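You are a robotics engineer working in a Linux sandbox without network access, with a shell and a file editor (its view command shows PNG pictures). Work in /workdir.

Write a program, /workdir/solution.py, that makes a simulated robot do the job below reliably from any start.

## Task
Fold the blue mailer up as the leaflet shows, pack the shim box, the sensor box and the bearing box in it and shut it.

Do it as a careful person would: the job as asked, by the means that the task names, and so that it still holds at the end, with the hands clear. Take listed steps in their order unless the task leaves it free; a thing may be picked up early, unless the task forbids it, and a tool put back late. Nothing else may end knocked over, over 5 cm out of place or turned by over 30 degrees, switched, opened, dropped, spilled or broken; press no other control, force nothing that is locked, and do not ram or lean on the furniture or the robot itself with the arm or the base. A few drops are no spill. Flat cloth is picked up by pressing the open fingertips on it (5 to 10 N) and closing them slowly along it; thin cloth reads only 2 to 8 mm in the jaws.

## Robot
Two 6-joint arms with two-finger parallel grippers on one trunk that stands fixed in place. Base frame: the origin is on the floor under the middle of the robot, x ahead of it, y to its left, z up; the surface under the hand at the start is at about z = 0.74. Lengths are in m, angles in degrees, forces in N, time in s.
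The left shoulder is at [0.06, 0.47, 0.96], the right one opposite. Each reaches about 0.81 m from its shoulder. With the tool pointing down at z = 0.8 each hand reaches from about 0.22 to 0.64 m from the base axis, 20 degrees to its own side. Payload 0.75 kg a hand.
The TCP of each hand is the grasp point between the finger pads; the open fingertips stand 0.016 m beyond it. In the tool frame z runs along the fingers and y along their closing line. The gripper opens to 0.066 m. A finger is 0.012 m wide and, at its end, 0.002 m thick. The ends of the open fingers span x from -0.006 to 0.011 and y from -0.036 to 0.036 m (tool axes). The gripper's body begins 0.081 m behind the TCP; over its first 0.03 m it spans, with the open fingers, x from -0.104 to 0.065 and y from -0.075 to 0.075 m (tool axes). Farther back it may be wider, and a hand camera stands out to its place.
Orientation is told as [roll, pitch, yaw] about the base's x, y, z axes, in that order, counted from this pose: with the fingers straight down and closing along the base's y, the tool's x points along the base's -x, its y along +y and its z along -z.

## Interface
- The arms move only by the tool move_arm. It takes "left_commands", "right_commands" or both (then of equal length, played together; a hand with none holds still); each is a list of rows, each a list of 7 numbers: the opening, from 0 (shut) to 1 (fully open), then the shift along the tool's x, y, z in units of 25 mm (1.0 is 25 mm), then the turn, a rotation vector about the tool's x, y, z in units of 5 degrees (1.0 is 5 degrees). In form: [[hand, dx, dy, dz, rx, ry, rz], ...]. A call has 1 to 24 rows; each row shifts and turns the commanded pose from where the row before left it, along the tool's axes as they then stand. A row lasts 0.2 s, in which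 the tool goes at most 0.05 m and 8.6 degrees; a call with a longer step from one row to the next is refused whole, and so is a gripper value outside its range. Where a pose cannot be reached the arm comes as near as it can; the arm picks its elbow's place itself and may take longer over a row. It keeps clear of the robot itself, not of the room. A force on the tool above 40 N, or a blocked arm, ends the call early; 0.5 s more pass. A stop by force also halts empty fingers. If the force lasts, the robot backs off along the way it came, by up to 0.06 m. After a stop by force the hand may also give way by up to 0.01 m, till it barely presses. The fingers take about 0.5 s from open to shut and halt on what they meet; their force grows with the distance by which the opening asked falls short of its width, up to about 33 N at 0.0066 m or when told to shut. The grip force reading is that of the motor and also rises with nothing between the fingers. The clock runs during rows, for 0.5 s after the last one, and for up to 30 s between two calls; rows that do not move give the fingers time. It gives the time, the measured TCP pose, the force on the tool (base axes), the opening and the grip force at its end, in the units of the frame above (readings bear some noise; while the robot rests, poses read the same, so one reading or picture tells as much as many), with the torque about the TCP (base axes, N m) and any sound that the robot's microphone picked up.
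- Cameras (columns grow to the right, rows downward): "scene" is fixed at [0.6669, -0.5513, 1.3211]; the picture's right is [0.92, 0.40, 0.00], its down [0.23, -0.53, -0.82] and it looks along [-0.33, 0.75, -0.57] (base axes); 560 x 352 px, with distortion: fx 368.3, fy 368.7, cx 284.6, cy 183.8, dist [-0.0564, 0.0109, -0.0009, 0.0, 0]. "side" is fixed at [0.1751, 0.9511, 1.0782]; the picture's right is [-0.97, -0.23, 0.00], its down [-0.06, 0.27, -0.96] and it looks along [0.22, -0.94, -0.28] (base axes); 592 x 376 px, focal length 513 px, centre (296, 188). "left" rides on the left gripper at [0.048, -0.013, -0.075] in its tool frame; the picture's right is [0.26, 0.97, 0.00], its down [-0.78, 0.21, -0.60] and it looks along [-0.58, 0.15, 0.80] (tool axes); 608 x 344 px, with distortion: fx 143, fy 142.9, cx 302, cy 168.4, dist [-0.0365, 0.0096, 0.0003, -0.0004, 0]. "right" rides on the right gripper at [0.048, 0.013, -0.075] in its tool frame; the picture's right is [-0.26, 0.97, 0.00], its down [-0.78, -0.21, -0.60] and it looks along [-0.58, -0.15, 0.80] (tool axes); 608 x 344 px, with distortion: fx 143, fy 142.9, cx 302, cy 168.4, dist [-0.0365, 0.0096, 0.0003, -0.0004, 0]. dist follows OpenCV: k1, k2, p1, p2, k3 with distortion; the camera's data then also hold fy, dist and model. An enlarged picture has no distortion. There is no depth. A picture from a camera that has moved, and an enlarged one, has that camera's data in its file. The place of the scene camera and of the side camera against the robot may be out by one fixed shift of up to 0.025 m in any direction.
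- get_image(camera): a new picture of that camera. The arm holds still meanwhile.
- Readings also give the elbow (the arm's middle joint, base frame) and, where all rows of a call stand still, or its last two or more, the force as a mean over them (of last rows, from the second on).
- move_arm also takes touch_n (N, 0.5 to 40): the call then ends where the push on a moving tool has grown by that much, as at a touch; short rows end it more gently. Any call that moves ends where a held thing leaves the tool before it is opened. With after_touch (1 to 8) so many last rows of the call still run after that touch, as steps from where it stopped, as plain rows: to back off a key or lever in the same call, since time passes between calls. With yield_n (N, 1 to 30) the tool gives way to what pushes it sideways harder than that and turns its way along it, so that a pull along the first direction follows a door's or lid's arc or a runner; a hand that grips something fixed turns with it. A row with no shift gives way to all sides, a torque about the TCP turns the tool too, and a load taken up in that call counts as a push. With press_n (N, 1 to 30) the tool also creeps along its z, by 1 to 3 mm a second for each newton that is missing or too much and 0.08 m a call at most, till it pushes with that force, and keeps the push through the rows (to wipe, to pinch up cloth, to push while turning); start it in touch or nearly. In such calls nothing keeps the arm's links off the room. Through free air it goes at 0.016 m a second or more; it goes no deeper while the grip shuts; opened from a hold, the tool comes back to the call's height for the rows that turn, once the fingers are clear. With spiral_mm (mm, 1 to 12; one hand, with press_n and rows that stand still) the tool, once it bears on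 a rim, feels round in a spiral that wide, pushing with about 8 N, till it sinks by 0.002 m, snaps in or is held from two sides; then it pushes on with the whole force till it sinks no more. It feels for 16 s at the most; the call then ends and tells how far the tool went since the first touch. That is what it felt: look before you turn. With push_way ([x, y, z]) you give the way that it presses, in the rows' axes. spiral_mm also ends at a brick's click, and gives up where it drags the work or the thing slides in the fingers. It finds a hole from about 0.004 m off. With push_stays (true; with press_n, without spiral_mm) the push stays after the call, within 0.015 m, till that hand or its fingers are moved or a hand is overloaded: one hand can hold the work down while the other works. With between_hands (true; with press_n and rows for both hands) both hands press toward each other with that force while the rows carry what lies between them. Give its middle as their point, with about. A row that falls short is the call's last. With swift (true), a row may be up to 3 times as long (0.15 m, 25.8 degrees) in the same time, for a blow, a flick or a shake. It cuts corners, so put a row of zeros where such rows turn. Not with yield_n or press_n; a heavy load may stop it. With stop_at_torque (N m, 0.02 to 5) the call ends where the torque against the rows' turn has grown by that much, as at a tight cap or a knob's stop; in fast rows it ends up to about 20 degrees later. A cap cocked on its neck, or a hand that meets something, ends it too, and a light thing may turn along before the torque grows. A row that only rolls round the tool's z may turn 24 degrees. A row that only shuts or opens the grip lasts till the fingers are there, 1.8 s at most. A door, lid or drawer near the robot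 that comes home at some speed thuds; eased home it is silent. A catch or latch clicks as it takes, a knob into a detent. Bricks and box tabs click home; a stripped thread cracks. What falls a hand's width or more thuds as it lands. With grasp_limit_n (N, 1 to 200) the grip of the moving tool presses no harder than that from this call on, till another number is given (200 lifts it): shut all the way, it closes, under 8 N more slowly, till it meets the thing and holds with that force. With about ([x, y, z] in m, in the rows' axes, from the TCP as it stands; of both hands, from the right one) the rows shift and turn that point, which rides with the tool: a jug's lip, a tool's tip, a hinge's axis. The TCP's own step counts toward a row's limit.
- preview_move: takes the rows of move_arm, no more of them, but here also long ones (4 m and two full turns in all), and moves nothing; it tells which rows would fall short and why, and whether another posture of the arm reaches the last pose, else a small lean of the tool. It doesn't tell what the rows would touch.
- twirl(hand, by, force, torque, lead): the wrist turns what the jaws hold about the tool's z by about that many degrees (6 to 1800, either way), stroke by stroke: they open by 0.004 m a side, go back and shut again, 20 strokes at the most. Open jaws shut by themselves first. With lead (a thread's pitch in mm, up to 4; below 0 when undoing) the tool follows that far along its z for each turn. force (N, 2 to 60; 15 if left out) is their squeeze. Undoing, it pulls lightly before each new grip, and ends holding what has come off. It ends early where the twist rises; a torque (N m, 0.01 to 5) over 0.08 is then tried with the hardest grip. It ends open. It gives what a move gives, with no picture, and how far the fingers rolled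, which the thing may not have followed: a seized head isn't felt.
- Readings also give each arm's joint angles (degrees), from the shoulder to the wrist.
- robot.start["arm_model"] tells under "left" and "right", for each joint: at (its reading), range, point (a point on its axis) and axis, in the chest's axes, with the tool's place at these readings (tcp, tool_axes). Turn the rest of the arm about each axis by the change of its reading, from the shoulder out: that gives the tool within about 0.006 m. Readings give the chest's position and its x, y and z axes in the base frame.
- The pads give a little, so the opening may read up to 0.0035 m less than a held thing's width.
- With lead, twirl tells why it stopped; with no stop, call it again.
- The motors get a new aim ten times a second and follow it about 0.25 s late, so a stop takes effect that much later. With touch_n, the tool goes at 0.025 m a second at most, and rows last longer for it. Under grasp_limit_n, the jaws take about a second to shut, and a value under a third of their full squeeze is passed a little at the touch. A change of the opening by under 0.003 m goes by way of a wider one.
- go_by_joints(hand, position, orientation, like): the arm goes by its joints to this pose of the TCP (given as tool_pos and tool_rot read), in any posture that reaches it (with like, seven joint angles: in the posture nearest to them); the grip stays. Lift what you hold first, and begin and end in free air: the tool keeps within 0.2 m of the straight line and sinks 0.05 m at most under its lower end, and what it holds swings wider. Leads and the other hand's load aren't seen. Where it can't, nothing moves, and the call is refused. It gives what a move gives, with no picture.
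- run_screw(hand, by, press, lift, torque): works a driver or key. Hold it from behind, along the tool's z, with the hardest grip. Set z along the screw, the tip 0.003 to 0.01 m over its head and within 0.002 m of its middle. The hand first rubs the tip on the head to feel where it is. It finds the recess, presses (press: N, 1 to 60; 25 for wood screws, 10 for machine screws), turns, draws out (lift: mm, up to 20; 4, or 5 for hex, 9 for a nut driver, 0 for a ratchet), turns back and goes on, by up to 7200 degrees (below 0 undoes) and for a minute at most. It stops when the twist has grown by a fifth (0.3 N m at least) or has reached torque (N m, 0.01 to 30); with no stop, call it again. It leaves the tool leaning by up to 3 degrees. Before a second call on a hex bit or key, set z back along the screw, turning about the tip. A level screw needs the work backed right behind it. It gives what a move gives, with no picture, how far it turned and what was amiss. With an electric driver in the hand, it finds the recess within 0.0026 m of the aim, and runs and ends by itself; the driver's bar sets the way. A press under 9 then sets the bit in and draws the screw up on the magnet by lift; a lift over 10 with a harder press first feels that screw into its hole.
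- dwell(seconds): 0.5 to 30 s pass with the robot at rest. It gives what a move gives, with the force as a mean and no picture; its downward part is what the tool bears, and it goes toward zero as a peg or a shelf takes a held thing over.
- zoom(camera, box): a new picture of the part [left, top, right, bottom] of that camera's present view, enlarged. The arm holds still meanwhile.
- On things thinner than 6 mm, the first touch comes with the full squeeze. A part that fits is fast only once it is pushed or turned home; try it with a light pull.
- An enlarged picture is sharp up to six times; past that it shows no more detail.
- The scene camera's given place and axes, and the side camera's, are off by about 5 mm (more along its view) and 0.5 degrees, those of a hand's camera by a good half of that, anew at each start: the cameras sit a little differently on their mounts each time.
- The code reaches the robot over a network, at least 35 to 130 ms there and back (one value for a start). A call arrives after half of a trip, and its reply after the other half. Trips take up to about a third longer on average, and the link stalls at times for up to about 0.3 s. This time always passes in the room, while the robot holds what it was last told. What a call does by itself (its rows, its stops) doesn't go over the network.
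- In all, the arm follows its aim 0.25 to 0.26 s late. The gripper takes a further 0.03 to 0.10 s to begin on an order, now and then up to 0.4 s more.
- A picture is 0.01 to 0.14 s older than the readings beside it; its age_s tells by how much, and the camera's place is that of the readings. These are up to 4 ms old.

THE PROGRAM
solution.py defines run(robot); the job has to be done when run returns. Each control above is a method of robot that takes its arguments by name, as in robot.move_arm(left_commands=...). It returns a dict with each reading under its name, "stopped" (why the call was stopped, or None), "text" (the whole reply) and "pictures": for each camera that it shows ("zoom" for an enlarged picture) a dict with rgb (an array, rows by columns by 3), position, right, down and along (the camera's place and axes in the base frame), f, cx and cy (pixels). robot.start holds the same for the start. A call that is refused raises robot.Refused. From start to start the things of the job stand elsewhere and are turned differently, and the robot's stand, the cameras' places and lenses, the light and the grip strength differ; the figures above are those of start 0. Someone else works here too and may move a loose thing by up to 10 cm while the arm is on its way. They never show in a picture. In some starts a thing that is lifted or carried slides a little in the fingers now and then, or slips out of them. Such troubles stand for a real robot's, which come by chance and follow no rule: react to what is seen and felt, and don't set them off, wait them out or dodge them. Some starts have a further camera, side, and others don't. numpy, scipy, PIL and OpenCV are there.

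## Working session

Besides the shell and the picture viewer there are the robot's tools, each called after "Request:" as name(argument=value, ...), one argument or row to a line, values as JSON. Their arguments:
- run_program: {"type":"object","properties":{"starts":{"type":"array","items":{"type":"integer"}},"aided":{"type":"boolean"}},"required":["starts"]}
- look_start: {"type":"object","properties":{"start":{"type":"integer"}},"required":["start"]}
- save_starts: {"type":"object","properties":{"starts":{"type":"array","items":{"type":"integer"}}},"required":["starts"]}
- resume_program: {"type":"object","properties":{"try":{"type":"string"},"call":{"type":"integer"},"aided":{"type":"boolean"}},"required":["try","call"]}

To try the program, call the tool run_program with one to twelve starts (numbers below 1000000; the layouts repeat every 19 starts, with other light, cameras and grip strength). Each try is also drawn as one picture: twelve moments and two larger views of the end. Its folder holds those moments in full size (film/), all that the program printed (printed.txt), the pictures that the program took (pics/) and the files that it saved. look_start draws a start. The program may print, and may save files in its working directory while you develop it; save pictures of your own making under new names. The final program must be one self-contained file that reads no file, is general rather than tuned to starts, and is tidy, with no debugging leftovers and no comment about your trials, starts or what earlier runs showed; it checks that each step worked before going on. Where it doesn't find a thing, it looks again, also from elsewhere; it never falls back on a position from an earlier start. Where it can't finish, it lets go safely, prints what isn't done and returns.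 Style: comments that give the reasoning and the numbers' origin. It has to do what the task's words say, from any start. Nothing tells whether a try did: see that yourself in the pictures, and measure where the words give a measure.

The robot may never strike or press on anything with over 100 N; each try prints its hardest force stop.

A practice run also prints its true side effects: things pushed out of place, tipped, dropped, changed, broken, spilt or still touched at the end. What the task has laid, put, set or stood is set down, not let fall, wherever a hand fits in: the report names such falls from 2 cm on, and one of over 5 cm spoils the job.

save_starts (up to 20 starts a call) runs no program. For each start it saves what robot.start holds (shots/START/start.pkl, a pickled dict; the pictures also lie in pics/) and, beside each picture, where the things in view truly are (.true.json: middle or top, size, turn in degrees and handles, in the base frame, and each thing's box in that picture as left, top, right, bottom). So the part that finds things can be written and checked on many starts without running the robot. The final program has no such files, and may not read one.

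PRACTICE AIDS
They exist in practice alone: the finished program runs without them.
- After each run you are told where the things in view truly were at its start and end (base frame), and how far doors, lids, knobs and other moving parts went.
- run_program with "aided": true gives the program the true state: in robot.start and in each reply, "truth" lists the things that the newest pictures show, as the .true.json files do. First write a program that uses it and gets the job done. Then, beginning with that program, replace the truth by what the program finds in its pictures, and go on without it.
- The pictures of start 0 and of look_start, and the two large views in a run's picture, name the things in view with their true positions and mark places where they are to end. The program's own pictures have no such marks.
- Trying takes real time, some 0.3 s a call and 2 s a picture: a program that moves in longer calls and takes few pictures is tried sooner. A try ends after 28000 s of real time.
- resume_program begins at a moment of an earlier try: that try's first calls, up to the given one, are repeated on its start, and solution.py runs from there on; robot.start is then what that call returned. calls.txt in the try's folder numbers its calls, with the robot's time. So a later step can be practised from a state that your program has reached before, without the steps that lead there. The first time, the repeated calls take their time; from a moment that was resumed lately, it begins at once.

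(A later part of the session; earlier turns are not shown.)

```bash
cd /workdir && cat src/c_blank.py src/d_rig.py
```

```text
# ---------------------------------------------------------------- the flat blank

# The mailer's frame: origin on the table under the middle of its floor, x toward the lid, y to the
# left. Its left half's outline was measured in a rectified, enlarged picture.
CARD = 3.0
HALF_OUTLINE = [
    (-129.5, 10.5), (-129.5, 90), (-127, 90), (-125.5, 117), (-111.5, 142.5), (-64.5, 142.5), (-60, 138),
    (-58, 138), (-58, 167), (-53.7, 167), (-51, 245), (51, 245), (53.7, 167), (58, 167), (58, 138), (60, 138),
    (64.5, 142.5), (111.5, 142.5), (125.5, 117), (127, 90), (129.5, 90), (129.5, 82.5), (131.5, 82.5),
    (132.7, 90), (137.6, 104), (148.8, 120), (163, 134), (178.5, 146.2), (210.5, 146.2), (232, 82.5),
    (239.3, 82.5), (239.3, 77.7), (283.5, 77.7), (292, 76), (299, 71.3), (303.8, 64), (305.5, 55.7)]
OUTLINE = np.array(HALF_OUTLINE + [(x, -y) for x, y in HALF_OUTLINE[::-1]])


def both_halves(points):
    return points + [(x, -y) for x, y in points[::-1]]


def make_panels():
    """Each panel's parent, a point on its crease, the axis about which it folds up and its outline."""
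    panels = {
        "floor": (None, None, None, both_halves([(-56.5, 93.2), (56.5, 93.2)])),
        "front wall": ("floor", (-56.5, 0), Y, both_halves([(-129.5, 90), (-56.5, 90)])),
        "back wall": ("floor", (56.5, 0), -Y, both_halves([(56.5, 90), (129.5, 90)])),
        "lid": ("back wall", (129.5, 0), -Y, both_halves([(129.5, 82.5), (239.3, 82.5)])),
        "tuck flap": ("lid", (239.3, 0), -Y, both_halves(
            [(239.3, 77.7), (283.5, 77.7), (292, 76), (299, 71.3), (303.8, 64), (305.5, 55.7)]))}
    ear = [(60, 90), (60, 138), (64.5, 142.5), (111.5, 142.5), (125.5, 117), (127, 90)]
    wing = [(131.5, 82.5), (132.7, 90), (137.6, 104), (148.8, 120), (163, 134), (178.5, 146.2), (210.5, 146.2),
            (232, 82.5)]
    for h, s in SIDE.items():
        for name, parent, crease, points in (
                ("front ear", "front wall", 90, [(-x, y) for x, y in ear[::-1]]),
                ("back ear", "back wall", 90, ear),
                ("lid wing", "lid", 82.2, wing),
                ("outer wall", "floor", 93.2, [(-58, 93.2), (-58, 166.2), (58, 166.2), (58, 93.2)]),
                ("wall top", h + " outer wall", 166.2, [(-53.7, 166.2), (-53.7, 173.1), (53.7, 173.1), (53.7, 166.2)]),
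                ("inner wall", h + " wall top", 173.1, [(-53.7, 173.1), (-51, 245), (51, 245), (53.7, 173.1)])):
            panels[h + " " + name] = (parent, (0, s * crease), s * X, [(x, s * y) for x, y in points][::s])
    return panels


PANELS = make_panels()


class Mailer:
    """Where the mailer lies and how far each crease stands folded."""

    def __init__(self, T):
        self.T = T
        self.angles = dict.fromkeys(list(PANELS)[1:], 0.0)

    def frame(self, name, bent={}):
        """Takes a point of the flat blank to where this panel has it, with these creases bent anew."""
        parent, crease, axis, _ = PANELS[name]
        if parent is None:
            return self.T
        return self.frame(parent, bent) @ turn_about(vec(*crease, CARD / 2), bent.get(name, self.angles[name]) * axis)

    def tool(self, h, toward, tilt, yaw, roll=0):
        """Tool axes against the mailer, given for the left hand and mirrored for the right."""
        s = SIDE[h]
        return self.T[:3, :3] @ tilted(s * toward, tilt, s * yaw) @ rot(s * roll * Z)


def outline_samples():
    """Points every 4 mm on the outline's longer edges (not on the tabs), with outward normals."""
    rows = []
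    for a, b in zip(OUTLINE, OUTLINE[1:]):
        length, t = np.linalg.norm(b - a), unit(b - a)
        for s in np.arange(3, length - 2.9, 4):
            x, y = a + s * t
            if not (abs(y) > 244 and 17 < abs(x) < 43):
                rows.append([(x, y, 0), (-t[1], t[0], 0)])
    return np.array(rows).transpose(1, 0, 2)


RIM, RIM_OUT = outline_samples()


def blueness(r, b):
    """About +0.3 on the card and -0.3 on the table top, in any of the lights."""
    return (b - r) / (b + r + 20)


def table_grid(step, x=(50, 800), y=(-620, 620), z=TABLE):
    xs, ys = np.meshgrid(np.arange(*x, step), np.arange(*y, step))
    return np.dstack([xs, ys, np.full(xs.shape, z)])


def spot_blank(view, near=None):
    """Rough pose of the flat blank and the share of it that agrees: the outline's best match in the
    picture seen from above. Blue counts for a pose inside the outline and against it outside, table
    colour the other way round, and whatever hides the table (the dark arms) not at all."""
    step, half = 4, 85
    if near is None:
        grid, yaws = table_grid(step, (-250, 950), (-750, 750)), np.arange(-180, 180, 3.0)
    else:
        grid = table_grid(step, near[0, 3] + vec(-400, 400), near[1, 3] + vec(-400, 400))
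        yaws = heading(near) + np.arange(-10, 11, 2.0)
    top = view.from_above(grid)
    blue = blueness(top[..., 0], top[..., 2])
    evidence = np.float32(blue > 0.15) - np.float32(blue < -0.15)
    best = (None, -np.inf)
    for yaw in yaws:
        inside = np.zeros((2 * half + 1,) * 2, np.uint8)
        cv2.fillPoly(inside, [np.int32(np.round(OUTLINE @ rot(yaw * Z)[:2, :2].T / step) + half)], 1)
        template = np.float32(2.0 * inside - cv2.dilate(inside, np.ones((11, 11), np.uint8)))
        _, score, _, (i, j) = cv2.minMaxLoc(cv2.matchTemplate(evidence, template, cv2.TM_CCORR))
        if score / np.abs(template).sum() > best[1]:
            best = (on_table(*grid[j + half, i + half, :2], yaw), score / np.abs(template).sum())
    return best


def fit_blank(view, T, reaches=(16, 12, 8, 5, 3, 3), spread=(20, 3.5)):
    """The camera's pose in the flat blank's frame, starting from T, with its information matrix."""
    x = np.zeros(6)
    for reach in reaches:
        now = T @ nudge(x)
        # Where the cut edge faces the camera, its foot borders on the table; elsewhere its top does.
        points = RIM + np.outer(((now[:3, 3] - RIM) * RIM_OUT).sum(1) < 0, CARD * Z)
        px, n = view.across(points, np.cross(RIM_OUT, Z), RIM_OUT, now)
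        steps = np.arange(-reach - 4, reach + 4.1, 0.5)
        r, _, b = view.sample(px[:, None] + steps[:, None] * n[:, None])
        blue, allowed = blueness(r, b), np.zeros(r.shape, bool)
        allowed[:, 8:-8] = (blue[:, :-16] > 0.1) & (blue[:, 15:-1] < -0.08) & (blue[:, 12:-4] < -0.05) \
            & (r[:, 12:-4] > 60)
        offset, ok = steepest(r, allowed, steps, reach, 15)
        ok &= view.within(px)
        if ok.sum() < 30:
            return None
        P, seen, n = points[ok], (px + offset[:, None] * n)[ok], n[ok]

        def errors(x):
            return ((view.project(P, T @ nudge(x)) - seen) * n).sum(1)
        x, info = refine(errors, x, np.repeat(np.float64(spread), 3), max(0.5, reach / 4))
    return (T @ nudge(x), info) if np.median(np.abs(errors(x))) < 0.4 else None


# ---------------------------------------------------------------- the arms

# Fitted to where the joints come to rest: each stops short of its command by FRICTION, against
# its last movement, and the shoulder hangs lower than commanded by SAG per metre of outreach.
# STIFFNESS (N m per radian) is the slope of the force reading against each joint's lag.
FRICTION = vec(0.13, 0.65, 0.42, 0.15, 0.22, 0.2)
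SAG = 0.8
STIFFNESS = vec(65, 280, 280, 20, 100, 10)
FULL_GAP = 66.0
ROW = 0.2
NO_PUSH = np.zeros(3)


class Arm:
    """One arm: what it was told, what it reads and where it truly is."""

    def __init__(self, h, reading):
        self.h = h
        self.error = np.zeros(12)       # joint offsets, shift of the arm's foot, shift of the tool
        self.mount = mount(h)
        self.update(reading)
        self.restart()

    def update(self, reading):
        roll, pitch, yaw = reading[self.h + "_tool_rot"]
        self.read = pose(rot(yaw * Z) @ rot(pitch * Y) @ rot(roll * X) @ DOWN,
                         1000 * np.array(reading[self.h + "_tool_pos"]))
        self.q = inverse(self.h, self.read)
        self.gap = 1000 * reading[self.h + "_finger_gap"]
        self.force = np.array(reading[self.h + "_wrist_force"])

    def restart(self):
        """At the start and after a stop, the robot's command is the pose that it reads."""
        self.command, self.aim, self.aim_gap = self.read, self.T, min(self.gap, FULL_GAP)
        self.q_aim, self.drag, self.bias, self.push = self.q, np.zeros(6), np.zeros(6), np.zeros(3)

    def true(self, q, error=None):
        e = self.error if error is None else error
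        return pose(p=e[6:9]) @ forward(self.h, q + e[:6]) @ pose(p=e[9:])

    def joints(self, T):
        """The readings at which the tool truly has the pose T."""
        e = self.error
        return inverse(self.h, pose(p=-e[6:9]) @ T @ pose(p=-e[9:])) - e[:6]

    @property
    def T(self):
        return self.true(self.q)

    def lead(self, q):
        """How far the joints' commands must lie from q to hold the arm there with its push."""
        outreach = np.linalg.norm((links(self.h, q)[1] - shoulder(self.h))[:2])
        lead = self.bias + FRICTION * self.drag - SAG * outreach / 1000 * np.eye(6)[1]
        if self.push.any():
            work = [self.push @ (at(forward(self.h, q + 0.01 * e), tip()) - at(forward(self.h, q), tip()))
                    for e in np.eye(6)]
            lead = lead + np.degrees(np.array(work) / 1000 / np.radians(0.01) / STIFFNESS)
        return lead

    def learn(self, share=0.4):
        """In free air, what is left between aim and reading is an error of the lead."""
        self.bias = np.clip(self.bias + share * np.clip(self.q_aim - self.q, -1, 1), -2.5, 2.5)
        self.q_aim = self.q

    def from_here(self):
        """Plan on from where the tool is, not from where it was meant to be."""
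        self.aim, self.q_aim = self.T, self.q

    def row(self, T, gap):
        """The row of move_arm that aims the tool at T, leading each joint by its friction."""
        q = self.joints(T)
        if (q < LIMITS[:, 0]).any() or (q > LIMITS[:, 1]).any() or q[2] < 12:
            raise GiveUp("the %s hand cannot reach %s" % (self.h, np.round(T[:3, 3])))
        self.drag = np.clip(self.drag + (q - self.q_aim) / 0.1, -1, 1)
        step = apart(self.command, forward(self.h, q + self.lead(q)))
        step /= max(1, np.linalg.norm(step[:3]) / 49, np.linalg.norm(step[3:]) / 8.5)
        self.command = self.command @ nudge(step)
        self.aim, self.q_aim, self.aim_gap = T, q, gap
        return [float(np.clip(gap / FULL_GAP, 0, 1))] + (step / vec(25, 25, 25, 5, 5, 5)).tolist()


class Rig:
    """Both arms and the cameras, in the true base frame."""

    def __init__(self, robot):
        self.robot = robot
        self.arms = {h: Arm(h, robot.start) for h in SIDE}
        self.scene_fix = np.eye(4)
        self.heard = ""

    def __getitem__(self, h):
        return self.arms[h]

    def take(self, reading):
        for arm in self.arms.values():
            arm.update(reading)
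        self.heard += reading["text"]
        return reading

    def move(self, ways, speed=120.0, spin=35.0, free=True, least=0.2):
        """Lead the hands through their waypoints together. ways maps a hand to a list of poses,
        (pose, gap) or (pose, gap, push); lists are of equal length. Speeds are per second, and a leg
        lasts least seconds or more. free tells that the hands end on nothing firmer than a flap."""
        rows = {h: [] for h in ways}
        for legs in zip(*ways.values()):
            starts = [(self[h].aim, self[h].aim_gap, self[h].push) for h in ways]
            ends = [(leg if isinstance(leg, tuple) else (leg,)) for leg in legs]
            ends = [end + start[len(end):] for start, end in zip(starts, ends)]
            steps = [apart(start[0], end[0]) for start, end in zip(starts, ends)]
            seconds = max(max(np.linalg.norm(s[:3]) / speed, np.linalg.norm(s[3:]) / spin, least) for s in steps)
            count = int(np.ceil(seconds / ROW - 1e-6))
            for h, (A, gap_a, push_a), (B, gap_b, push_b) in zip(ways, starts, ends):
                for t in np.arange(1, count + 1) / count:
                    self[h].push = push_a + t * (push_b - push_a)
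                    rows[h].append(self[h].row(blend(A, B, t), gap_a + t * (gap_b - gap_a)))
        for i in range(0, len(rows[h]), 24):
            reading = self.take(self.robot.move_arm(**{h + "_commands": rows[h][i:i + 24] for h in ways}))
            if reading["stopped"]:
                for arm in self.arms.values():
                    arm.restart()
                raise GiveUp("a move was stopped: %s" % reading["stopped"])
        for h in ways:
            if free and not self[h].push.any():
                self[h].learn()

    def wait(self, seconds):
        self.take(self.robot.dwell(seconds=float(seconds)))

    def settle(self, *hands, within=0.8):
        """In free air: correct what friction has left between the tools and their aims."""
        for _ in range(3):
            off = [h for h in hands if np.linalg.norm(apart(self[h].T, self[h].aim)[:3]) > within]
            if off:
                self.move({h: [self[h].aim] for h in off})

    def hold(self, poses, newtons=8.0):
        """Come down from just above these poses until the fingertips rest on the card, and keep it down.
        The push is given to the joints as torques: a command straight down would drag the card along."""
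        self.move({h: [pose(p=6 * Z) @ T] for h, T in poses.items()}, 60)
        self.settle(*poses)
        self.move({h: [pose(p=-1.5 * Z) @ T] for h, T in poses.items()}, 20, free=False)
        for h in poses:
            self[h].from_here()
            self[h].drag, self[h].push = np.zeros(6), -newtons * Z
        self.move({h: [self[h].aim] * 2 for h in poses})

    def let_up(self, *hands, by=25.0):
        """End a hold and rise straight up."""
        for h in hands:
            self[h].from_here()
            self[h].push = np.zeros(3)
        self.move({h: [self[h].aim, pose(p=by * Z) @ self[h].aim] for h in hands}, 80)

    def look(self, camera, box=None):
        """A picture, with the camera's pose as well as it is known."""
        if box is None:
            view = View(self.robot.get_image(camera=camera)["pictures"][camera])
        else:
            view = View(self.robot.zoom(camera=camera, box=[int(b) for b in box])["pictures"]["zoom"])
        if camera in SIDE:
            view.T = self[camera].T @ self[camera].mount
        elif camera == "scene":
            view.T = self.scene_fix @ view.T
        return view


def parked(h):
    """Beside the work, high enough to pass over anything on the table."""
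    return placed(tilted(0, 0, -40 * SIDE[h]), (310, 340 * SIDE[h], 960))


def calibrate(rig, blank):
    """Each hand looks at the flat blank from several poses. One fit then gives the blank's pose and
    the errors of both arms, so that the fingertips are known against the card to about 1 mm."""
    sights = []
    for h, s in SIDE.items():
        arm, views, qs = rig[h], [], []
        # x and y of the fingertips from the blank's middle, their height, and the tool's lean and yaw
        for x, y, z, toward, tilt, yaw in (
                (40, 150, 110, -60, 5, -30), (50, 60, 120, -10, 30, 20), (130, 60, 110, -60, 25, -30),
                (60, -20, 90, -90, 40, -80), (30, 60, 100, -150, 25, -130), (50, 170, 90, -120, 10, -170)):
            point = blank[:3, 3] + (x, s * y, z)
            point[0], point[1] = max(point[0], 320), s * max(s * point[1], y - 40)
            rig.move({h: [placed(tilted(s * toward, tilt, s * yaw), point)]}, 200, 40)
            views.append(rig.look(h))
            qs.append(arm.q)
        rig.move({h: [parked(h)]}, 200, 40)
        arm.mount = find_mount(h, views, arm.gap)
        for view, q in zip(views, qs):
            view.T = arm.true(q) @ arm.mount
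            fit = fit_blank(view, inv(spot_blank(view, blank)[0]) @ view.T)
            if fit:
                # 0.5 mm and 0.1 degrees of play in the joints come on top of the picture's own error
                spread = np.linalg.inv(fit[1]) + np.diag(np.repeat([0.5, 0.1], 3) ** 2)
                sights.append((h, q, fit[0], np.linalg.cholesky(np.linalg.inv(spread)).T))
        if sum(sight[0] == h for sight in sights) < 4:
            raise GiveUp("the %s hand's camera cannot make out the blank" % h)
    spread = np.r_[np.tile([1, 1, 1, 2, 2, 5, 2, 2, 2, 0.7, 0.7, 0.7], 2), 30, 30, 5]

    def errors(x):
        place = blank @ pose(rot(x[26] * Z), (x[24], x[25], 0))
        return np.concatenate([x / spread] + [
            weight @ apart(seen, inv(place) @ rig[h].true(q, x[:12] if h == "left" else x[12:24]) @ rig[h].mount)
            for h, q, seen, weight in sights])
    x = least_squares(errors, least_squares(errors, np.zeros(27)).x, loss="soft_l1", f_scale=1.5).x
    rig["left"].error, rig["right"].error = x[:12], x[12:24]
    for arm in rig.arms.values():
        arm.aim = arm.true(arm.q_aim)
    return blank @ pose(rot(x[26] * Z), (x[24], x[25], 0))
```

```bash
cd /workdir && cat src/e_fold.py dev/lib.py dev/x8.py dev/x9.py
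```

```text
# ---------------------------------------------------------------- ways of working the card

def shift_blank(rig, mailer, goal, spots):
    """Slide the mailer to goal under a fingertip of each hand: the pads grip the card far better
    than the table does, so the hands' readings also tell where it has got to. Of the spots, given
    for the left half, each hand takes the one nearest to x = 340, well within reach and off the trunk."""
    poses = {h: placed(tilted(-80 * s, 18, -20 * s),
                       min((at(mailer.T, (x, s * y, CARD + 0.7)) for x, y in spots), key=lambda p: abs(p[0] - 340)))
             for h, s in SIDE.items()}
    rig.move({h: [(pose(p=50 * Z) @ poses[h], 0)] for h in SIDE}, 200, 50)
    rig.hold(poses, 5)
    before = np.array([at(inv(mailer.T) @ rig[h].T, tip()) for h in SIDE])
    # The table's drag (friction about 0.5) is given to the joints too, or the fingers would dig in.
    way = np.array([at(blend(mailer.T, goal, t), before) for t in np.linspace(0, 1, 6)])
    rig.move({h: [(placed(poses[h][:3, :3], b), 0, 3 * (b - a) / (np.linalg.norm(b - a) + 1) - 5 * Z)
                  for a, b in zip(way[:-1, k], way[1:, k])] for k, h in enumerate(SIDE)}, 40)
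    after = np.array([at(rig[h].T, tip()) for h in SIDE])
    yaw = np.degrees(np.diff([np.arctan2(*(p[0] - p[1])[1::-1]) for p in (before, after)]))[0]
    mailer.T = on_table(*(after.mean(0) - rot(yaw * Z) @ before.mean(0))[:2], yaw)
    rig.let_up(*SIDE, by=50)


def pry(rig, h, edge, R, length, angle, seconds, newtons=5.0):
    """Raise a flat flap by its cut edge and keep it up till its crease has taken a set. edge is a frame
    at the foot of the edge, with x outward; the other hand holds the card in line with it. The fingertip
    lands on the table just outside, leans on the edge hard enough to buckle the crease, and rises."""
    arm, out, holder = rig[h], edge[:3, 0], OTHER[h]
    part = tip(np.sign(R[:, 1] @ out), FULL_GAP)
    lean, down = newtons * out, rig[holder].push

    def to(x, z):
        return placed(R, at(edge, (x, 0, z)), part)

    def leaning(legs, speed=20, least=0.2):
        rig.move({h: [(T, FULL_GAP, -share * lean + lift * Z) for T, share, lift in legs],
                  holder: [(rig[holder].aim, 0, down + share * lean) for _, share, _ in legs]}, speed, least=least)
    rig.move({h: [(to(6, 40), FULL_GAP)]}, 200, 50)
    rig.move({h: [to(4, 7)]}, 60)
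    rig.settle(h)
    rig.move({h: [to(4, -0.5)]}, 15, free=False)
    z = at(inv(edge) @ arm.T, part)[2]
    arm.from_here()
    leaning([(to(-1, z), 0.5, -1), (to(-1, z), 1, 0), (to(-1, z + 1), 1, 0)], least=0.6)
    leaning([(to(-1 - length * (1 - cosd(t)), z + length * sind(t)), 1 - 0.5 * t / angle, 0)
             for t in np.linspace(0, angle, 9)[1:]])
    if seconds:
        rig.wait(seconds)
    arm.from_here()
    leaning([(arm.aim, 0, 0), (to(10, length * sind(angle)), 0, 0)], 40)
import cv2
import numpy as np
from scipy.ndimage import map_coordinates
from scipy.optimize import least_squares

# All lengths are in mm and all angles in degrees; the robot's metres are converted on the way in.
SIDE = {"left": 1, "right": -1}
OTHER = {"left": "right", "right": "left"}
TABLE = 740.0
X, Y, Z = np.eye(3)


class GiveUp(Exception):
    """A step did not work and cannot be put right."""


# ---------------------------------------------------------------- geometry

def vec(*values):
    return np.array(values, float)


def unit(v):
    return np.asarray(v, float) / np.linalg.norm(v)


def sind(a):
    return np.sin(np.radians(a))


def cosd(a):
    return np.cos(np.radians(a))


def wrap(a):
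    return (a + 180) % 360 - 180


def rot(w):
    """Rotation matrix of a rotation vector."""
    return cv2.Rodrigues(np.radians(np.asarray(w, float)))[0]


def rotvec(R):
    return np.degrees(cv2.Rodrigues(np.ascontiguousarray(R[:3, :3]))[0].ravel())


def pose(R=np.eye(3), p=(0, 0, 0)):
    T = np.eye(4)
    T[:3, :3], T[:3, 3] = R, p
    return T


def inv(T):
    return pose(T[:3, :3].T, -T[:3, :3].T @ T[:3, 3])


def at(T, points):
    return np.asarray(points, float) @ T[:3, :3].T + T[:3, 3]


def nudge(x):
    """Small pose from a shift and a rotation vector."""
    return pose(rot(x[3:6]), x[:3])


def apart(A, B):
    """Shift and rotation vector that lead from pose A to pose B, in A's axes."""
    D = inv(A) @ B
    return np.r_[D[:3, 3], rotvec(D)]


def turn_about(point, w):
    R = rot(w)
    return pose(R, point - R @ point)


def blend(A, B, t):
    return pose(A[:3, :3] @ rot(t * apart(A, B)[3:]), A[:3, 3] + t * (B[:3, 3] - A[:3, 3]))


def on_table(x, y, yaw):
    return pose(rot(yaw * Z), (x, y, TABLE))


def heading(T):
    return np.degrees(np.arctan2(T[1, 0], T[0, 0]))


# ---------------------------------------------------------------- arm kinematics

DOWN = np.diag([-1.0, 1, -1])           # the tool's axes at roll = pitch = yaw = 0
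# From robot.start["arm_model"] with all joints turned back to zero: the arm then stands
# straight up, with a 59.5 mm crank at the elbow.
CRANK, UPPER, FORE, HAND = 59.5, 300.0, 300.0, 199.7
LIMITS = np.array([[-175, 175], [-104, 70], [2, 178], [-175, 175], [-105, 126], [-175, 175]])


def shoulder(h):
    return vec(60, 470 * SIDE[h], 960)


def links(h, q):
    """Elbow, wrist and tool pose at the six joint angles q."""
    s = -SIDE[h]
    R = rot(s * q[0] * Z) @ rot(q[1] * Y)
    elbow = shoulder(h) + R @ (CRANK, 0, UPPER)
    R = R @ rot(q[2] * Y)
    wrist = elbow + FORE * R[:, 2]
    R = R @ rot(s * q[3] * Z) @ rot(q[4] * Y) @ rot(s * q[5] * Z)
    return elbow, wrist, pose(R, wrist + HAND * R[:, 2])


def forward(h, q):
    return links(h, q)[2]


def inverse(h, T):
    """Joint angles for a tool pose, elbow up and wrist bent down; at full stretch if it is too far."""
    s, R = -SIDE[h], T[:3, :3]
    w = T[:3, 3] - HAND * R[:, 2] - shoulder(h)
    upper, crank = np.hypot(CRANK, UPPER), np.arctan2(CRANK, UPPER)
    bend = np.arccos(np.clip((w @ w - upper ** 2 - FORE ** 2) / (2 * upper * FORE), -1, 1))
    rise = np.arctan2(FORE * np.sin(bend), upper + FORE * np.cos(bend))
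    q1, q2, q3 = np.degrees([np.arctan2(w[1], w[0]),
                             np.arctan2(np.hypot(w[0], w[1]), w[2]) - rise - crank, bend + crank])
    M = (rot(q1 * Z) @ rot((q2 + q3) * Y)).T @ R
    q4, q5, q6 = np.degrees([np.arctan2(M[1, 2], M[0, 2]), np.arccos(np.clip(M[2, 2], -1, 1)),
                             np.arctan2(M[2, 1], -M[2, 0])])
    return vec(s * q1, q2, q3, s * q4, q5, s * q6)


def slack(h, T):
    """Degrees to the nearest joint limit, to a straight elbow or to a straight wrist."""
    q = inverse(h, T)
    return min((q - LIMITS[:, 0]).min(), (LIMITS[:, 1] - q).min(), q[2] - 15, q[4] - 8)


def tilted(toward, tilt, yaw):
    """Tool axes: pointing down with this yaw, then swung by tilt so that the fingers point
    toward that compass direction."""
    return rot(tilt * vec(sind(toward), -cosd(toward), 0)) @ rot(yaw * Z) @ DOWN


def tip(finger=0, gap=0.0):
    """Middle of a fingertip's edge in the tool frame: finger is +1 or -1 along y, 0 for shut jaws."""
    return vec(3.3, finger * gap / 2, 16)


def placed(R, point, part=tip()):
    """The tool pose with axes R that brings this part of the tool to the point."""
    return pose(R, np.asarray(point, float) - R @ part)


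# ---------------------------------------------------------------- cameras

def mount(h):
    """The hand camera's nominal pose in the tool frame (mean of the camera data against the tool pose)."""
    along = unit((-0.577, 0.1528 * SIDE[h], 0.8024))
    right = unit(np.cross(along, Z))
    right *= np.sign(right[1])
    return pose(np.array([right, np.cross(along, right), along]).T, (48, -12.7 * SIDE[h], -74.5))


class View:
    """A picture with its lens and the camera's pose T (x right, y down, z along the view)."""

    def __init__(self, picture):
        self.rgb = np.asarray(picture["rgb"])
        self.f = vec(picture["f"], picture.get("fy", picture["f"]))
        self.centre = vec(picture["cx"], picture["cy"])
        self.dist = np.asarray(picture.get("dist", np.zeros(5)), float)
        axes = np.array([picture["right"], picture["down"], picture["along"]], float).T
        self.T = pose(rot(rotvec(axes)), 1000 * np.asarray(picture["position"], float))
        self.size = vec(*self.rgb.shape[1::-1])

    def project(self, points, T=None):
        d = at(inv(self.T if T is None else T), points)
        x, y = [d[..., k] / np.maximum(d[..., 2], 1) for k in (0, 1)]
        k1, k2, p1, p2, k3 = self.dist
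        r = np.minimum(x * x + y * y, 9)
        bent = np.stack([x * k + 2 * p1 * x * y + p2 * (r + 2 * x * x),
                         y * k + p1 * (r + 2 * y * y) + 2 * p2 * x * y], -1)
        return self.centre + self.f * bent

    def within(self, px, margin=3):
        return ((px > margin) & (px < self.size - 1 - margin)).all(-1)

    def sample(self, px):
        """Red, green and blue at these pixels."""
        return [map_coordinates(self.rgb[..., c], [px[..., 1], px[..., 0]], np.float32, order=1, mode="nearest")
                for c in range(3)]

    def across(self, points, tangents, outward, T=None):
        """Pixels of points on edges, with the edges' outward normals in the picture."""
        px = self.project(points, T)
        d = self.project(points + 0.1 * tangents, T) - px
        n = np.c_[-d[:, 1], d[:, 0]] / (np.linalg.norm(d, axis=1)[:, None] + 1e-12)
        out = self.project(points + 0.1 * outward, T) - px
        return px, n * np.sign((out * n).sum(1))[:, None]

    def from_above(self, grid):
        """The colours that the picture shows at a grid of points; black where they are out of view."""
        px = self.project(grid).astype(np.float32)
        px[at(inv(self.T), grid)[..., 2] < 20] = -9
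        return cv2.remap(self.rgb, px[..., 0], px[..., 1], cv2.INTER_LINEAR).astype(np.float32)


def steepest(level, allowed, steps, reach, least):
    """Offset of the strongest rise along each profile, to a fraction of a pixel, and whether there is one."""
    rise = np.zeros_like(level)
    rise[:, 2:-2] = level[:, 4:] - level[:, :-4]
    score = np.where(allowed, rise, 0) * np.exp(-0.8 * (steps / reach) ** 2)
    rows = np.arange(len(level))[:, None]
    best = np.clip(score.argmax(1), 4, len(steps) - 5)[:, None]
    near = best + np.arange(-3, 4)
    weight = np.maximum(rise[rows, near] - 0.4 * rise[rows, best], 0)
    return (weight * steps[near]).sum(1) / (weight.sum(1) + 1e-9), score[rows, best][:, 0] > least


def refine(errors, x, spread, scale, rounds=4):
    """Robust Gauss-Newton fit of x (prior: zero, give or take spread); returns x and its information."""
    for _ in range(rounds):
        r = errors(x)
        J = np.array([(errors(x + 1e-3 * e) - r) / 1e-3 for e in np.eye(len(x))]).T
        weight = (1 + (r / scale) ** 2) ** -1.5 / (2 * scale) ** 2
        info = J.T @ (J * weight[:, None]) + np.diag(spread ** -2.0)
        x = x - np.linalg.solve(info, J.T @ (weight * r) + x / spread ** 2)
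    return x, info


# Corners of the +y fingertip when shut, triangulated from hand pictures at several openings:
# the two ends of the chisel edge, the outer corner, and points up the outer and the far inner edge.
FINGER = np.array([[8, 0.1, 16], [-1.4, 0, 15.7], [8.1, 2.4, 16], [15.7, 17.1, -20], [-14.1, 3.5, -20]])


def finger_edges(gap):
    rows = [np.array([FINGER[a] + t * (FINGER[b] - FINGER[a]) + Y * gap / 2, unit(FINGER[b] - FINGER[a]), out])
            * (1, side, 1)
            for side in (1, -1)
            for a, b, count, out in ((0, 1, 4, (0, -1, 1)), (2, 3, 10, (1, 1, 1)), (1, 4, 10, (-1, -1, 1)))
            for t in (np.arange(count) + 0.7) / (count + 0.4)]
    return np.array(rows).transpose(1, 0, 2)


def find_mount(h, views, gap):
    """The camera's true pose in the tool frame, from the outline of the open black fingers."""
    points, tangents, outward = finger_edges(gap)
    x = np.zeros(6)
    for reach in (10, 6, 3, 2):
        found = []
        for view in views:
            px, n = view.across(points, tangents, outward, mount(h) @ nudge(x))
            steps = np.arange(-reach - 3, reach + 3.1, 0.5)
            level = np.max(view.sample(px[:, None] + steps[:, None] * n[:, None]), axis=0)
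            allowed = np.zeros(level.shape, bool)
            allowed[:, 6:-6] = (level[:, :-12] < 0.6 * level[:, 12:]) & (level[:, 12:] > 80)
            offset, ok = steepest(level, allowed, steps, 2 * reach, 15)
            found.append((points[ok], (px + offset[:, None] * n)[ok], n[ok]))
        P, seen, n = map(np.concatenate, zip(*found))
        x, _ = refine(lambda x: ((views[0].project(P, mount(h) @ nudge(x)) - seen) * n).sum(1),
                      x, vec(3, 3, 5, 0.2, 0.2, 0.2), max(0.4, reach / 4))
    return mount(h) @ nudge(x)


# ---------------------------------------------------------------- the flat blank

# The mailer's frame: origin on the table under the middle of its floor, x toward the lid, y to the
# left. Its left half's outline was measured in a rectified, enlarged picture.
CARD = 3.0
HALF_OUTLINE = [
    (-129.5, 10.5), (-129.5, 90), (-127, 90), (-125.5, 117), (-111.5, 142.5), (-64.5, 142.5), (-60, 138),
    (-58, 138), (-58, 167), (-53.7, 167), (-51, 245), (51, 245), (53.7, 167), (58, 167), (58, 138), (60, 138),
    (64.5, 142.5), (111.5, 142.5), (125.5, 117), (127, 90), (129.5, 90), (129.5, 82.5), (131.5, 82.5),
    (132.7, 90), (137.6, 104), (148.8, 120), (163, 134), (178.5, 146.2), (210.5, 146.2), (232, 82.5),
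    (239.3, 82.5), (239.3, 77.7), (283.5, 77.7), (292, 76), (299, 71.3), (303.8, 64), (305.5, 55.7)]
OUTLINE = np.array(HALF_OUTLINE + [(x, -y) for x, y in HALF_OUTLINE[::-1]])


def both_halves(points):
    return points + [(x, -y) for x, y in points[::-1]]


def make_panels():
    """Each panel's parent, a point on its crease, the axis about which it folds up and its outline."""
    panels = {
        "floor": (None, None, None, both_halves([(-56.5, 93.2), (56.5, 93.2)])),
        "front wall": ("floor", (-56.5, 0), Y, both_halves([(-129.5, 90), (-56.5, 90)])),
        "back wall": ("floor", (56.5, 0), -Y, both_halves([(56.5, 90), (129.5, 90)])),
        "lid": ("back wall", (129.5, 0), -Y, both_halves([(129.5, 82.5), (239.3, 82.5)])),
        "tuck flap": ("lid", (239.3, 0), -Y, both_halves(
            [(239.3, 77.7), (283.5, 77.7), (292, 76), (299, 71.3), (303.8, 64), (305.5, 55.7)]))}
    ear = [(60, 90), (60, 138), (64.5, 142.5), (111.5, 142.5), (125.5, 117), (127, 90)]
    wing = [(131.5, 82.5), (132.7, 90), (137.6, 104), (148.8, 120), (163, 134), (178.5, 146.2), (210.5, 146.2),
            (232, 82.5)]
    for h, s in SIDE.items():
        for name, parent, crease, points in (
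                ("front ear", "front wall", 90, [(-x, y) for x, y in ear[::-1]]),
                ("back ear", "back wall", 90, ear),
                ("lid wing", "lid", 82.2, wing),
                ("outer wall", "floor", 93.2, [(-58, 93.2), (-58, 166.2), (58, 166.2), (58, 93.2)]),
< truncated lines 354-478 >
...)

    def update(self, reading):
        roll, pitch, yaw = reading[self.h + "_tool_rot"]
        self.read = pose(rot(yaw * Z) @ rot(pitch * Y) @ rot(roll * X) @ DOWN,
                         1000 * np.array(reading[self.h + "_tool_pos"]))
        self.q = inverse(self.h, self.read)
        self.gap = 1000 * reading[self.h + "_finger_gap"]
        self.force = np.array(reading[self.h + "_wrist_force"])

    def restart(self):
        """At the start and after a stop, the robot's command is the pose that it reads."""
        self.command, self.aim, self.aim_gap = self.read, self.T, min(self.gap, FULL_GAP)
        self.q_aim, self.drag, self.bias, self.push = self.q, np.zeros(6), np.zeros(6), np.zeros(3)

    def true(self, q, error=None):
        e = self.error if error is None else error
        return pose(p=e[6:9]) @ forward(self.h, q + e[:6]) @ pose(p=e[9:])

    def joints(self, T):
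        """The readings at which the tool truly has the pose T."""
        e = self.error
        return inverse(self.h, pose(p=-e[6:9]) @ T @ pose(p=-e[9:])) - e[:6]

    @property
    def T(self):
        return self.true(self.q)

    def lead(self, q):
        """How far the joints' commands must lie from q to hold the arm there with its push."""
        outreach = np.linalg.norm((links(self.h, q)[1] - shoulder(self.h))[:2])
        lead = self.bias + FRICTION * self.drag - SAG * outreach / 1000 * np.eye(6)[1]
        if self.push.any():
            work = [self.push @ (at(forward(self.h, q + 0.01 * e), tip()) - at(forward(self.h, q), tip()))
                    for e in np.eye(6)]
            lead = lead + np.degrees(np.array(work) / 1000 / np.radians(0.01) / STIFFNESS)
        return lead

    def learn(self, share=0.4):
        """In free air, what is left between aim and reading is an error of the lead."""
        self.bias = np.clip(self.bias + share * np.clip(self.q_aim - self.q, -1, 1), -2.5, 2.5)
        self.q_aim = self.q

    def from_here(self):
        """Plan on from where the tool is, not from where it was meant to be."""
        self.aim, self.q_aim = self.T, self.q

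    def row(self, T, gap):
        """The row of move_arm that aims the tool at T, leading each joint by its friction."""
        q = self.joints(T)
        if (q < LIMITS[:, 0]).any() or (q > LIMITS[:, 1]).any() or q[2] < 12:
            raise GiveUp("the %s hand cannot reach %s" % (self.h, np.round(T[:3, 3])))
        self.drag = np.clip(self.drag + (q - self.q_aim) / 0.1, -1, 1)
        step = apart(self.command, forward(self.h, q + self.lead(q)))
        step /= max(1, np.linalg.norm(step[:3]) / 49, np.linalg.norm(step[3:]) / 8.5)
        self.command = self.command @ nudge(step)
        self.aim, self.q_aim, self.aim_gap = T, q, gap
        return [float(np.clip(gap / FULL_GAP, 0, 1))] + (step / vec(25, 25, 25, 5, 5, 5)).tolist()


class Rig:
    """Both arms and the cameras, in the true base frame."""

    def __init__(self, robot):
        self.robot = robot
        self.arms = {h: Arm(h, robot.start) for h in SIDE}
        self.scene_fix = np.eye(4)
        self.heard = ""

    def __getitem__(self, h):
        return self.arms[h]

    def take(self, reading):
        for arm in self.arms.values():
            arm.update(reading)
        self.heard += reading["text"]
        return reading

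    def move(self, ways, speed=120.0, spin=35.0, free=True, least=0.2):
        """Lead the hands through their waypoints together. ways maps a hand to a list of poses,
        (pose, gap) or (pose, gap, push); lists are of equal length. Speeds are per second, and a leg
        lasts least seconds or more. free tells that the hands end on nothing firmer than a flap."""
        rows = {h: [] for h in ways}
        for legs in zip(*ways.values()):
            starts = [(self[h].aim, self[h].aim_gap, self[h].push) for h in ways]
            ends = [(leg if isinstance(leg, tuple) else (leg,)) for leg in legs]
            ends = [end + start[len(end):] for start, end in zip(starts, ends)]
            steps = [apart(start[0], end[0]) for start, end in zip(starts, ends)]
            seconds = max(max(np.linalg.norm(s[:3]) / speed, np.linalg.norm(s[3:]) / spin, least) for s in steps)
            count = int(np.ceil(seconds / ROW - 1e-6))
            for h, (A, gap_a, push_a), (B, gap_b, push_b) in zip(ways, starts, ends):
                for t in np.arange(1, count + 1) / count:
                    self[h].push = push_a + t * (push_b - push_a)
                    rows[h].append(self[h].row(blend(A, B, t), gap_a + t * (gap_b - gap_a)))
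        for i in range(0, len(rows[h]), 24):
            reading = self.take(self.robot.move_arm(**{h + "_commands": rows[h][i:i + 24] for h in ways}))
            if reading["stopped"]:
                for arm in self.arms.values():
                    arm.restart()
                raise GiveUp("a move was stopped: %s" % reading["stopped"])
        for h in ways:
            if free and not self[h].push.any():
                self[h].learn()

    def wait(self, seconds):
        self.take(self.robot.dwell(seconds=float(seconds)))

    def settle(self, *hands, within=0.8):
        """In free air: correct what friction has left between the tools and their aims."""
        for _ in range(3):
            off = [h for h in hands if np.linalg.norm(apart(self[h].T, self[h].aim)[:3]) > within]
            if off:
                self.move({h: [self[h].aim] for h in off})

    def hold(self, poses, newtons=8.0):
        """Come down from just above these poses until the fingertips rest on the card, and keep it down.
        The push is given to the joints as torques: a command straight down would drag the card along."""
        self.move({h: [pose(p=6 * Z) @ T] for h, T in poses.items()}, 60)
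        self.settle(*poses)
        self.move({h: [pose(p=-1.5 * Z) @ T] for h, T in poses.items()}, 20, free=False)
        for h in poses:
            self[h].from_here()
            self[h].drag, self[h].push = np.zeros(6), -newtons * Z
        self.move({h: [self[h].aim] * 2 for h in poses})

    def let_up(self, *hands, by=25.0):
        """End a hold and rise straight up."""
        for h in hands:
            self[h].from_here()
            self[h].push = np.zeros(3)
        self.move({h: [self[h].aim, pose(p=by * Z) @ self[h].aim] for h in hands}, 80)

    def look(self, camera, box=None):
        """A picture, with the camera's pose as well as it is known."""
        if box is None:
            view = View(self.robot.get_image(camera=camera)["pictures"][camera])
        else:
            view = View(self.robot.zoom(camera=camera, box=[int(b) for b in box])["pictures"]["zoom"])
        if camera in SIDE:
            view.T = self[camera].T @ self[camera].mount
        elif camera == "scene":
            view.T = self.scene_fix @ view.T
        return view


def parked(h):
    """Beside the work, high enough to pass over anything on the table."""
    return placed(tilted(0, 0, -40 * SIDE[h]), (310, 340 * SIDE[h], 960))


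def calibrate(rig, blank):
    """Each hand looks at the flat blank from several poses. One fit then gives the blank's pose and
    the errors of both arms, so that the fingertips are known against the card to about 1 mm."""
    sights = []
    for h, s in SIDE.items():
        arm, views, qs = rig[h], [], []
        # x and y of the fingertips from the blank's middle, their height, and the tool's lean and yaw
        for x, y, z, toward, tilt, yaw in (
                (40, 150, 110, -60, 5, -30), (50, 60, 120, -10, 30, 20), (130, 60, 110, -60, 25, -30),
                (60, -20, 90, -90, 40, -80), (30, 60, 100, -150, 25, -130), (50, 170, 90, -120, 10, -170)):
            point = blank[:3, 3] + (x, s * y, z)
            point[0], point[1] = max(point[0], 320), s * max(s * point[1], y - 40)
            rig.move({h: [placed(tilted(s * toward, tilt, s * yaw), point)]}, 200, 40)
            views.append(rig.look(h))
            qs.append(arm.q)
        rig.move({h: [parked(h)]}, 200, 40)
        arm.mount = find_mount(h, views, arm.gap)
        for view, q in zip(views, qs):
            view.T = arm.true(q) @ arm.mount
            fit = fit_blank(view, inv(spot_blank(view, blank)[0]) @ view.T)
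            if fit:
                # 0.5 mm and 0.1 degrees of play in the joints come on top of the picture's own error
                spread = np.linalg.inv(fit[1]) + np.diag(np.repeat([0.5, 0.1], 3) ** 2)
                sights.append((h, q, fit[0], np.linalg.cholesky(np.linalg.inv(spread)).T))
        if sum(sight[0] == h for sight in sights) < 4:
            raise GiveUp("the %s hand's camera cannot make out the blank" % h)
    spread = np.r_[np.tile([1, 1, 1, 2, 2, 5, 2, 2, 2, 0.7, 0.7, 0.7], 2), 30, 30, 5]

    def errors(x):
        place = blank @ pose(rot(x[26] * Z), (x[24], x[25], 0))
        return np.concatenate([x / spread] + [
            weight @ apart(seen, inv(place) @ rig[h].true(q, x[:12] if h == "left" else x[12:24]) @ rig[h].mount)
            for h, q, seen, weight in sights])
    x = least_squares(errors, least_squares(errors, np.zeros(27)).x, loss="soft_l1", f_scale=1.5).x
    rig["left"].error, rig["right"].error = x[:12], x[12:24]
    for arm in rig.arms.values():
        arm.aim = arm.true(arm.q_aim)
    return blank @ pose(rot(x[26] * Z), (x[24], x[25], 0))



# ---------------------------------------------------------------- ways of working the card

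def shift_blank(rig, mailer, goal, spots):
    """Slide the mailer to goal under a fingertip of each hand: the pads grip the card far better
    than the table does, so the hands' readings also tell where it has got to. Of the spots, given
    for the left half, each hand takes the one nearest to x = 340, well within reach and off the trunk."""
    poses = {h: placed(tilted(-80 * s, 18, -20 * s),
                       min((at(mailer.T, (x, s * y, CARD + 0.7)) for x, y in spots), key=lambda p: abs(p[0] - 340)))
             for h, s in SIDE.items()}
    rig.move({h: [(pose(p=50 * Z) @ poses[h], 0)] for h in SIDE}, 200, 50)
    rig.hold(poses, 5)
    before = np.array([at(inv(mailer.T) @ rig[h].T, tip()) for h in SIDE])
    # The table's drag (friction about 0.5) is given to the joints too, or the fingers would dig in.
    way = np.array([at(blend(mailer.T, goal, t), before) for t in np.linspace(0, 1, 6)])
    rig.move({h: [(placed(poses[h][:3, :3], b), 0, 3 * (b - a) / (np.linalg.norm(b - a) + 1) - 5 * Z)
                  for a, b in zip(way[:-1, k], way[1:, k])] for k, h in enumerate(SIDE)}, 40)
    after = np.array([at(rig[h].T, tip()) for h in SIDE])
    yaw = np.degrees(np.diff([np.arctan2(*(p[0] - p[1])[1::-1]) for p in (before, after)]))[0]
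    mailer.T = on_table(*(after.mean(0) - rot(yaw * Z) @ before.mean(0))[:2], yaw)
    rig.let_up(*SIDE, by=50)


def pry(rig, h, edge, R, length, angle, seconds, newtons=5.0):
    """Raise a flat flap by its cut edge and keep it up till its crease has taken a set. edge is a frame
    at the foot of the edge, with x outward; the other hand holds the card in line with it. The fingertip
    lands on the table just outside, leans on the edge hard enough to buckle the crease, and rises."""
    arm, out, holder = rig[h], edge[:3, 0], OTHER[h]
    part = tip(np.sign(R[:, 1] @ out), FULL_GAP)
    lean, down = newtons * out, rig[holder].push

    def to(x, z):
        return placed(R, at(edge, (x, 0, z)), part)

    def leaning(legs, speed=20, least=0.2):
        rig.move({h: [(T, FULL_GAP, -share * lean + lift * Z) for T, share, lift in legs],
                  holder: [(rig[holder].aim, 0, down + share * lean) for _, share, _ in legs]}, speed, least=least)
    rig.move({h: [(to(6, 40), FULL_GAP)]}, 200, 50)
    rig.move({h: [to(4, 7)]}, 60)
    rig.settle(h)
    rig.move({h: [to(4, -0.5)]}, 15, free=False)
    z = at(inv(edge) @ arm.T, part)[2]
    arm.from_here()
    leaning([(to(-1, z), 0.5, -1), (to(-1, z), 1, 0), (to(-1, z + 1), 1, 0)], least=0.6)
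    leaning([(to(-1 - length * (1 - cosd(t)), z + length * sind(t)), 1 - 0.5 * t / angle, 0)
             for t in np.linspace(0, angle, 9)[1:]])
    if seconds:
        rig.wait(seconds)
    arm.from_here()
    leaning([(arm.aim, 0, 0), (to(10, length * sind(angle)), 0, 0)], 40)
def experiment(rig,T):
    m=Mailer(T); rig.fix=T@inv(true_place(rig)); say(rig.fix[:2,3],heading(rig.fix))
    shift_blank(rig,m,on_table(325,0,0),[(0,150),(45,150),(90,115),(185,110)])
    say('shifted',m.T[:2,3],heading(m.T)); cheat(rig,m); say('true',m.T[:2,3],heading(m.T))
    rig.move({h:[parked(h)] for h in SIDE},200,40); views(rig,'flat')
    checkpoint('shifted',rig,m=m.__dict__)
    h='left'; a=rig[h]; part=tip(1,66); P={h:part}
    grip=placed(m.tool('right',-45,22,-52),at(m.T,(-42,10,CARD+1.5)))
    rig.move({'right':[(pose(p=60*Z)@grip,0)]},200,50); rig.hold({'right':grip},8); cheat(rig,m); state(rig,m,'held')
    for attempt in range(3):
        pry(rig,h,m.T@pose(rot(90*Z),(100,142.5,0)),m.tool(h,-90,12,0),52.5,25,6); state(rig,m,'pried','l',parts=P)
        if now(rig,'Lbe')>7: break
    else: return
    cheat(rig,m)
    def to(th,r,y,tilt,roll,toward=-90,z=0): return placed(m.tool(h,toward,tilt,toward+90,roll),at(m.frame('back wall',{'back wall':th}),(56.5+r,y,z)),part)
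    rig.move({h:[to(0,48,155,30,0,z=15),to(0,48,152,60,0,z=10),to(0,48,150,60,0,z=4)]},80); rig.settle(h); state(rig,m,'before','l',parts=P)
    checkpoint('pried',rig,m=m.__dict__)
    for y in (130,110,95,80):
        rig.move({h:[to(0,50,y,60,0,z=3)]},30,free=False); state(rig,m,'in %d'%y,'l',parts=P)
    snap(rig,at(m.T,(80,80,40)),'side',200)
    for th,tilt,roll,toward in ((12,65,5,-90),(25,72,20,-95),(40,75,35,-100),(60,76,55,-100),(80,74,75,-96),(95,72,90,-95)):
        rig.move({h:[to(th,53,78,tilt,roll,toward)]},30,20,free=False); state(rig,m,'th %d'%th,parts=P)
        if th in (40,95): snap(rig,at(m.T,(80,80,40)),'side',200); snap(rig,at(m.T,(80,0,40)),'scene',250)
    for i in range(3): rig.wait(4); state(rig,m,'wait',parts=P)
    checkpoint('b95',rig,m=m.__dict__)
def experiment(rig,m):
    d=m; m=Mailer(np.eye(4)); m.__dict__.update(d)
    for h,name,x,y,L in (('left','Lbe',88,142.5,52.5),('right','Rbe',88,142.5,52.5),('left','Lout',0,245,152)):
        o=OTHER[h]; s=SIDE[h]
        grip=placed(m.tool(o,-70,22,-20),at(m.T,(x,-40*s,CARD+1)))
        rig.move({o:[(pose(p=60*Z)@grip,0)]},200,50); rig.hold({o:grip},8)
        for tilt,N in ((12,5),(12,3),(6,5),(20,5),(12,8)):
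            cheat(rig,m); n=rig.robot.n
            pry(rig,h,m.T@pose(rot(90*s*Z),(x,y*s,0)),m.tool(h,-90,tilt,0),L,14*52/L,0,N)
            out=[]
            for e in rig.robot.log[-4:]:
                class O: pass
                r=O(); r.robot=O(); r.robot.last=e['r']; out.append(truth(r,name+' Ltop Lin'*(L>60)))
            say(h,name,tilt,N,n,' | '.join(out))
        rig.let_up(o); rig.move({k:[pose(p=60*Z)@rig[k].aim,parked(k)] for k in SIDE},200,50)
```

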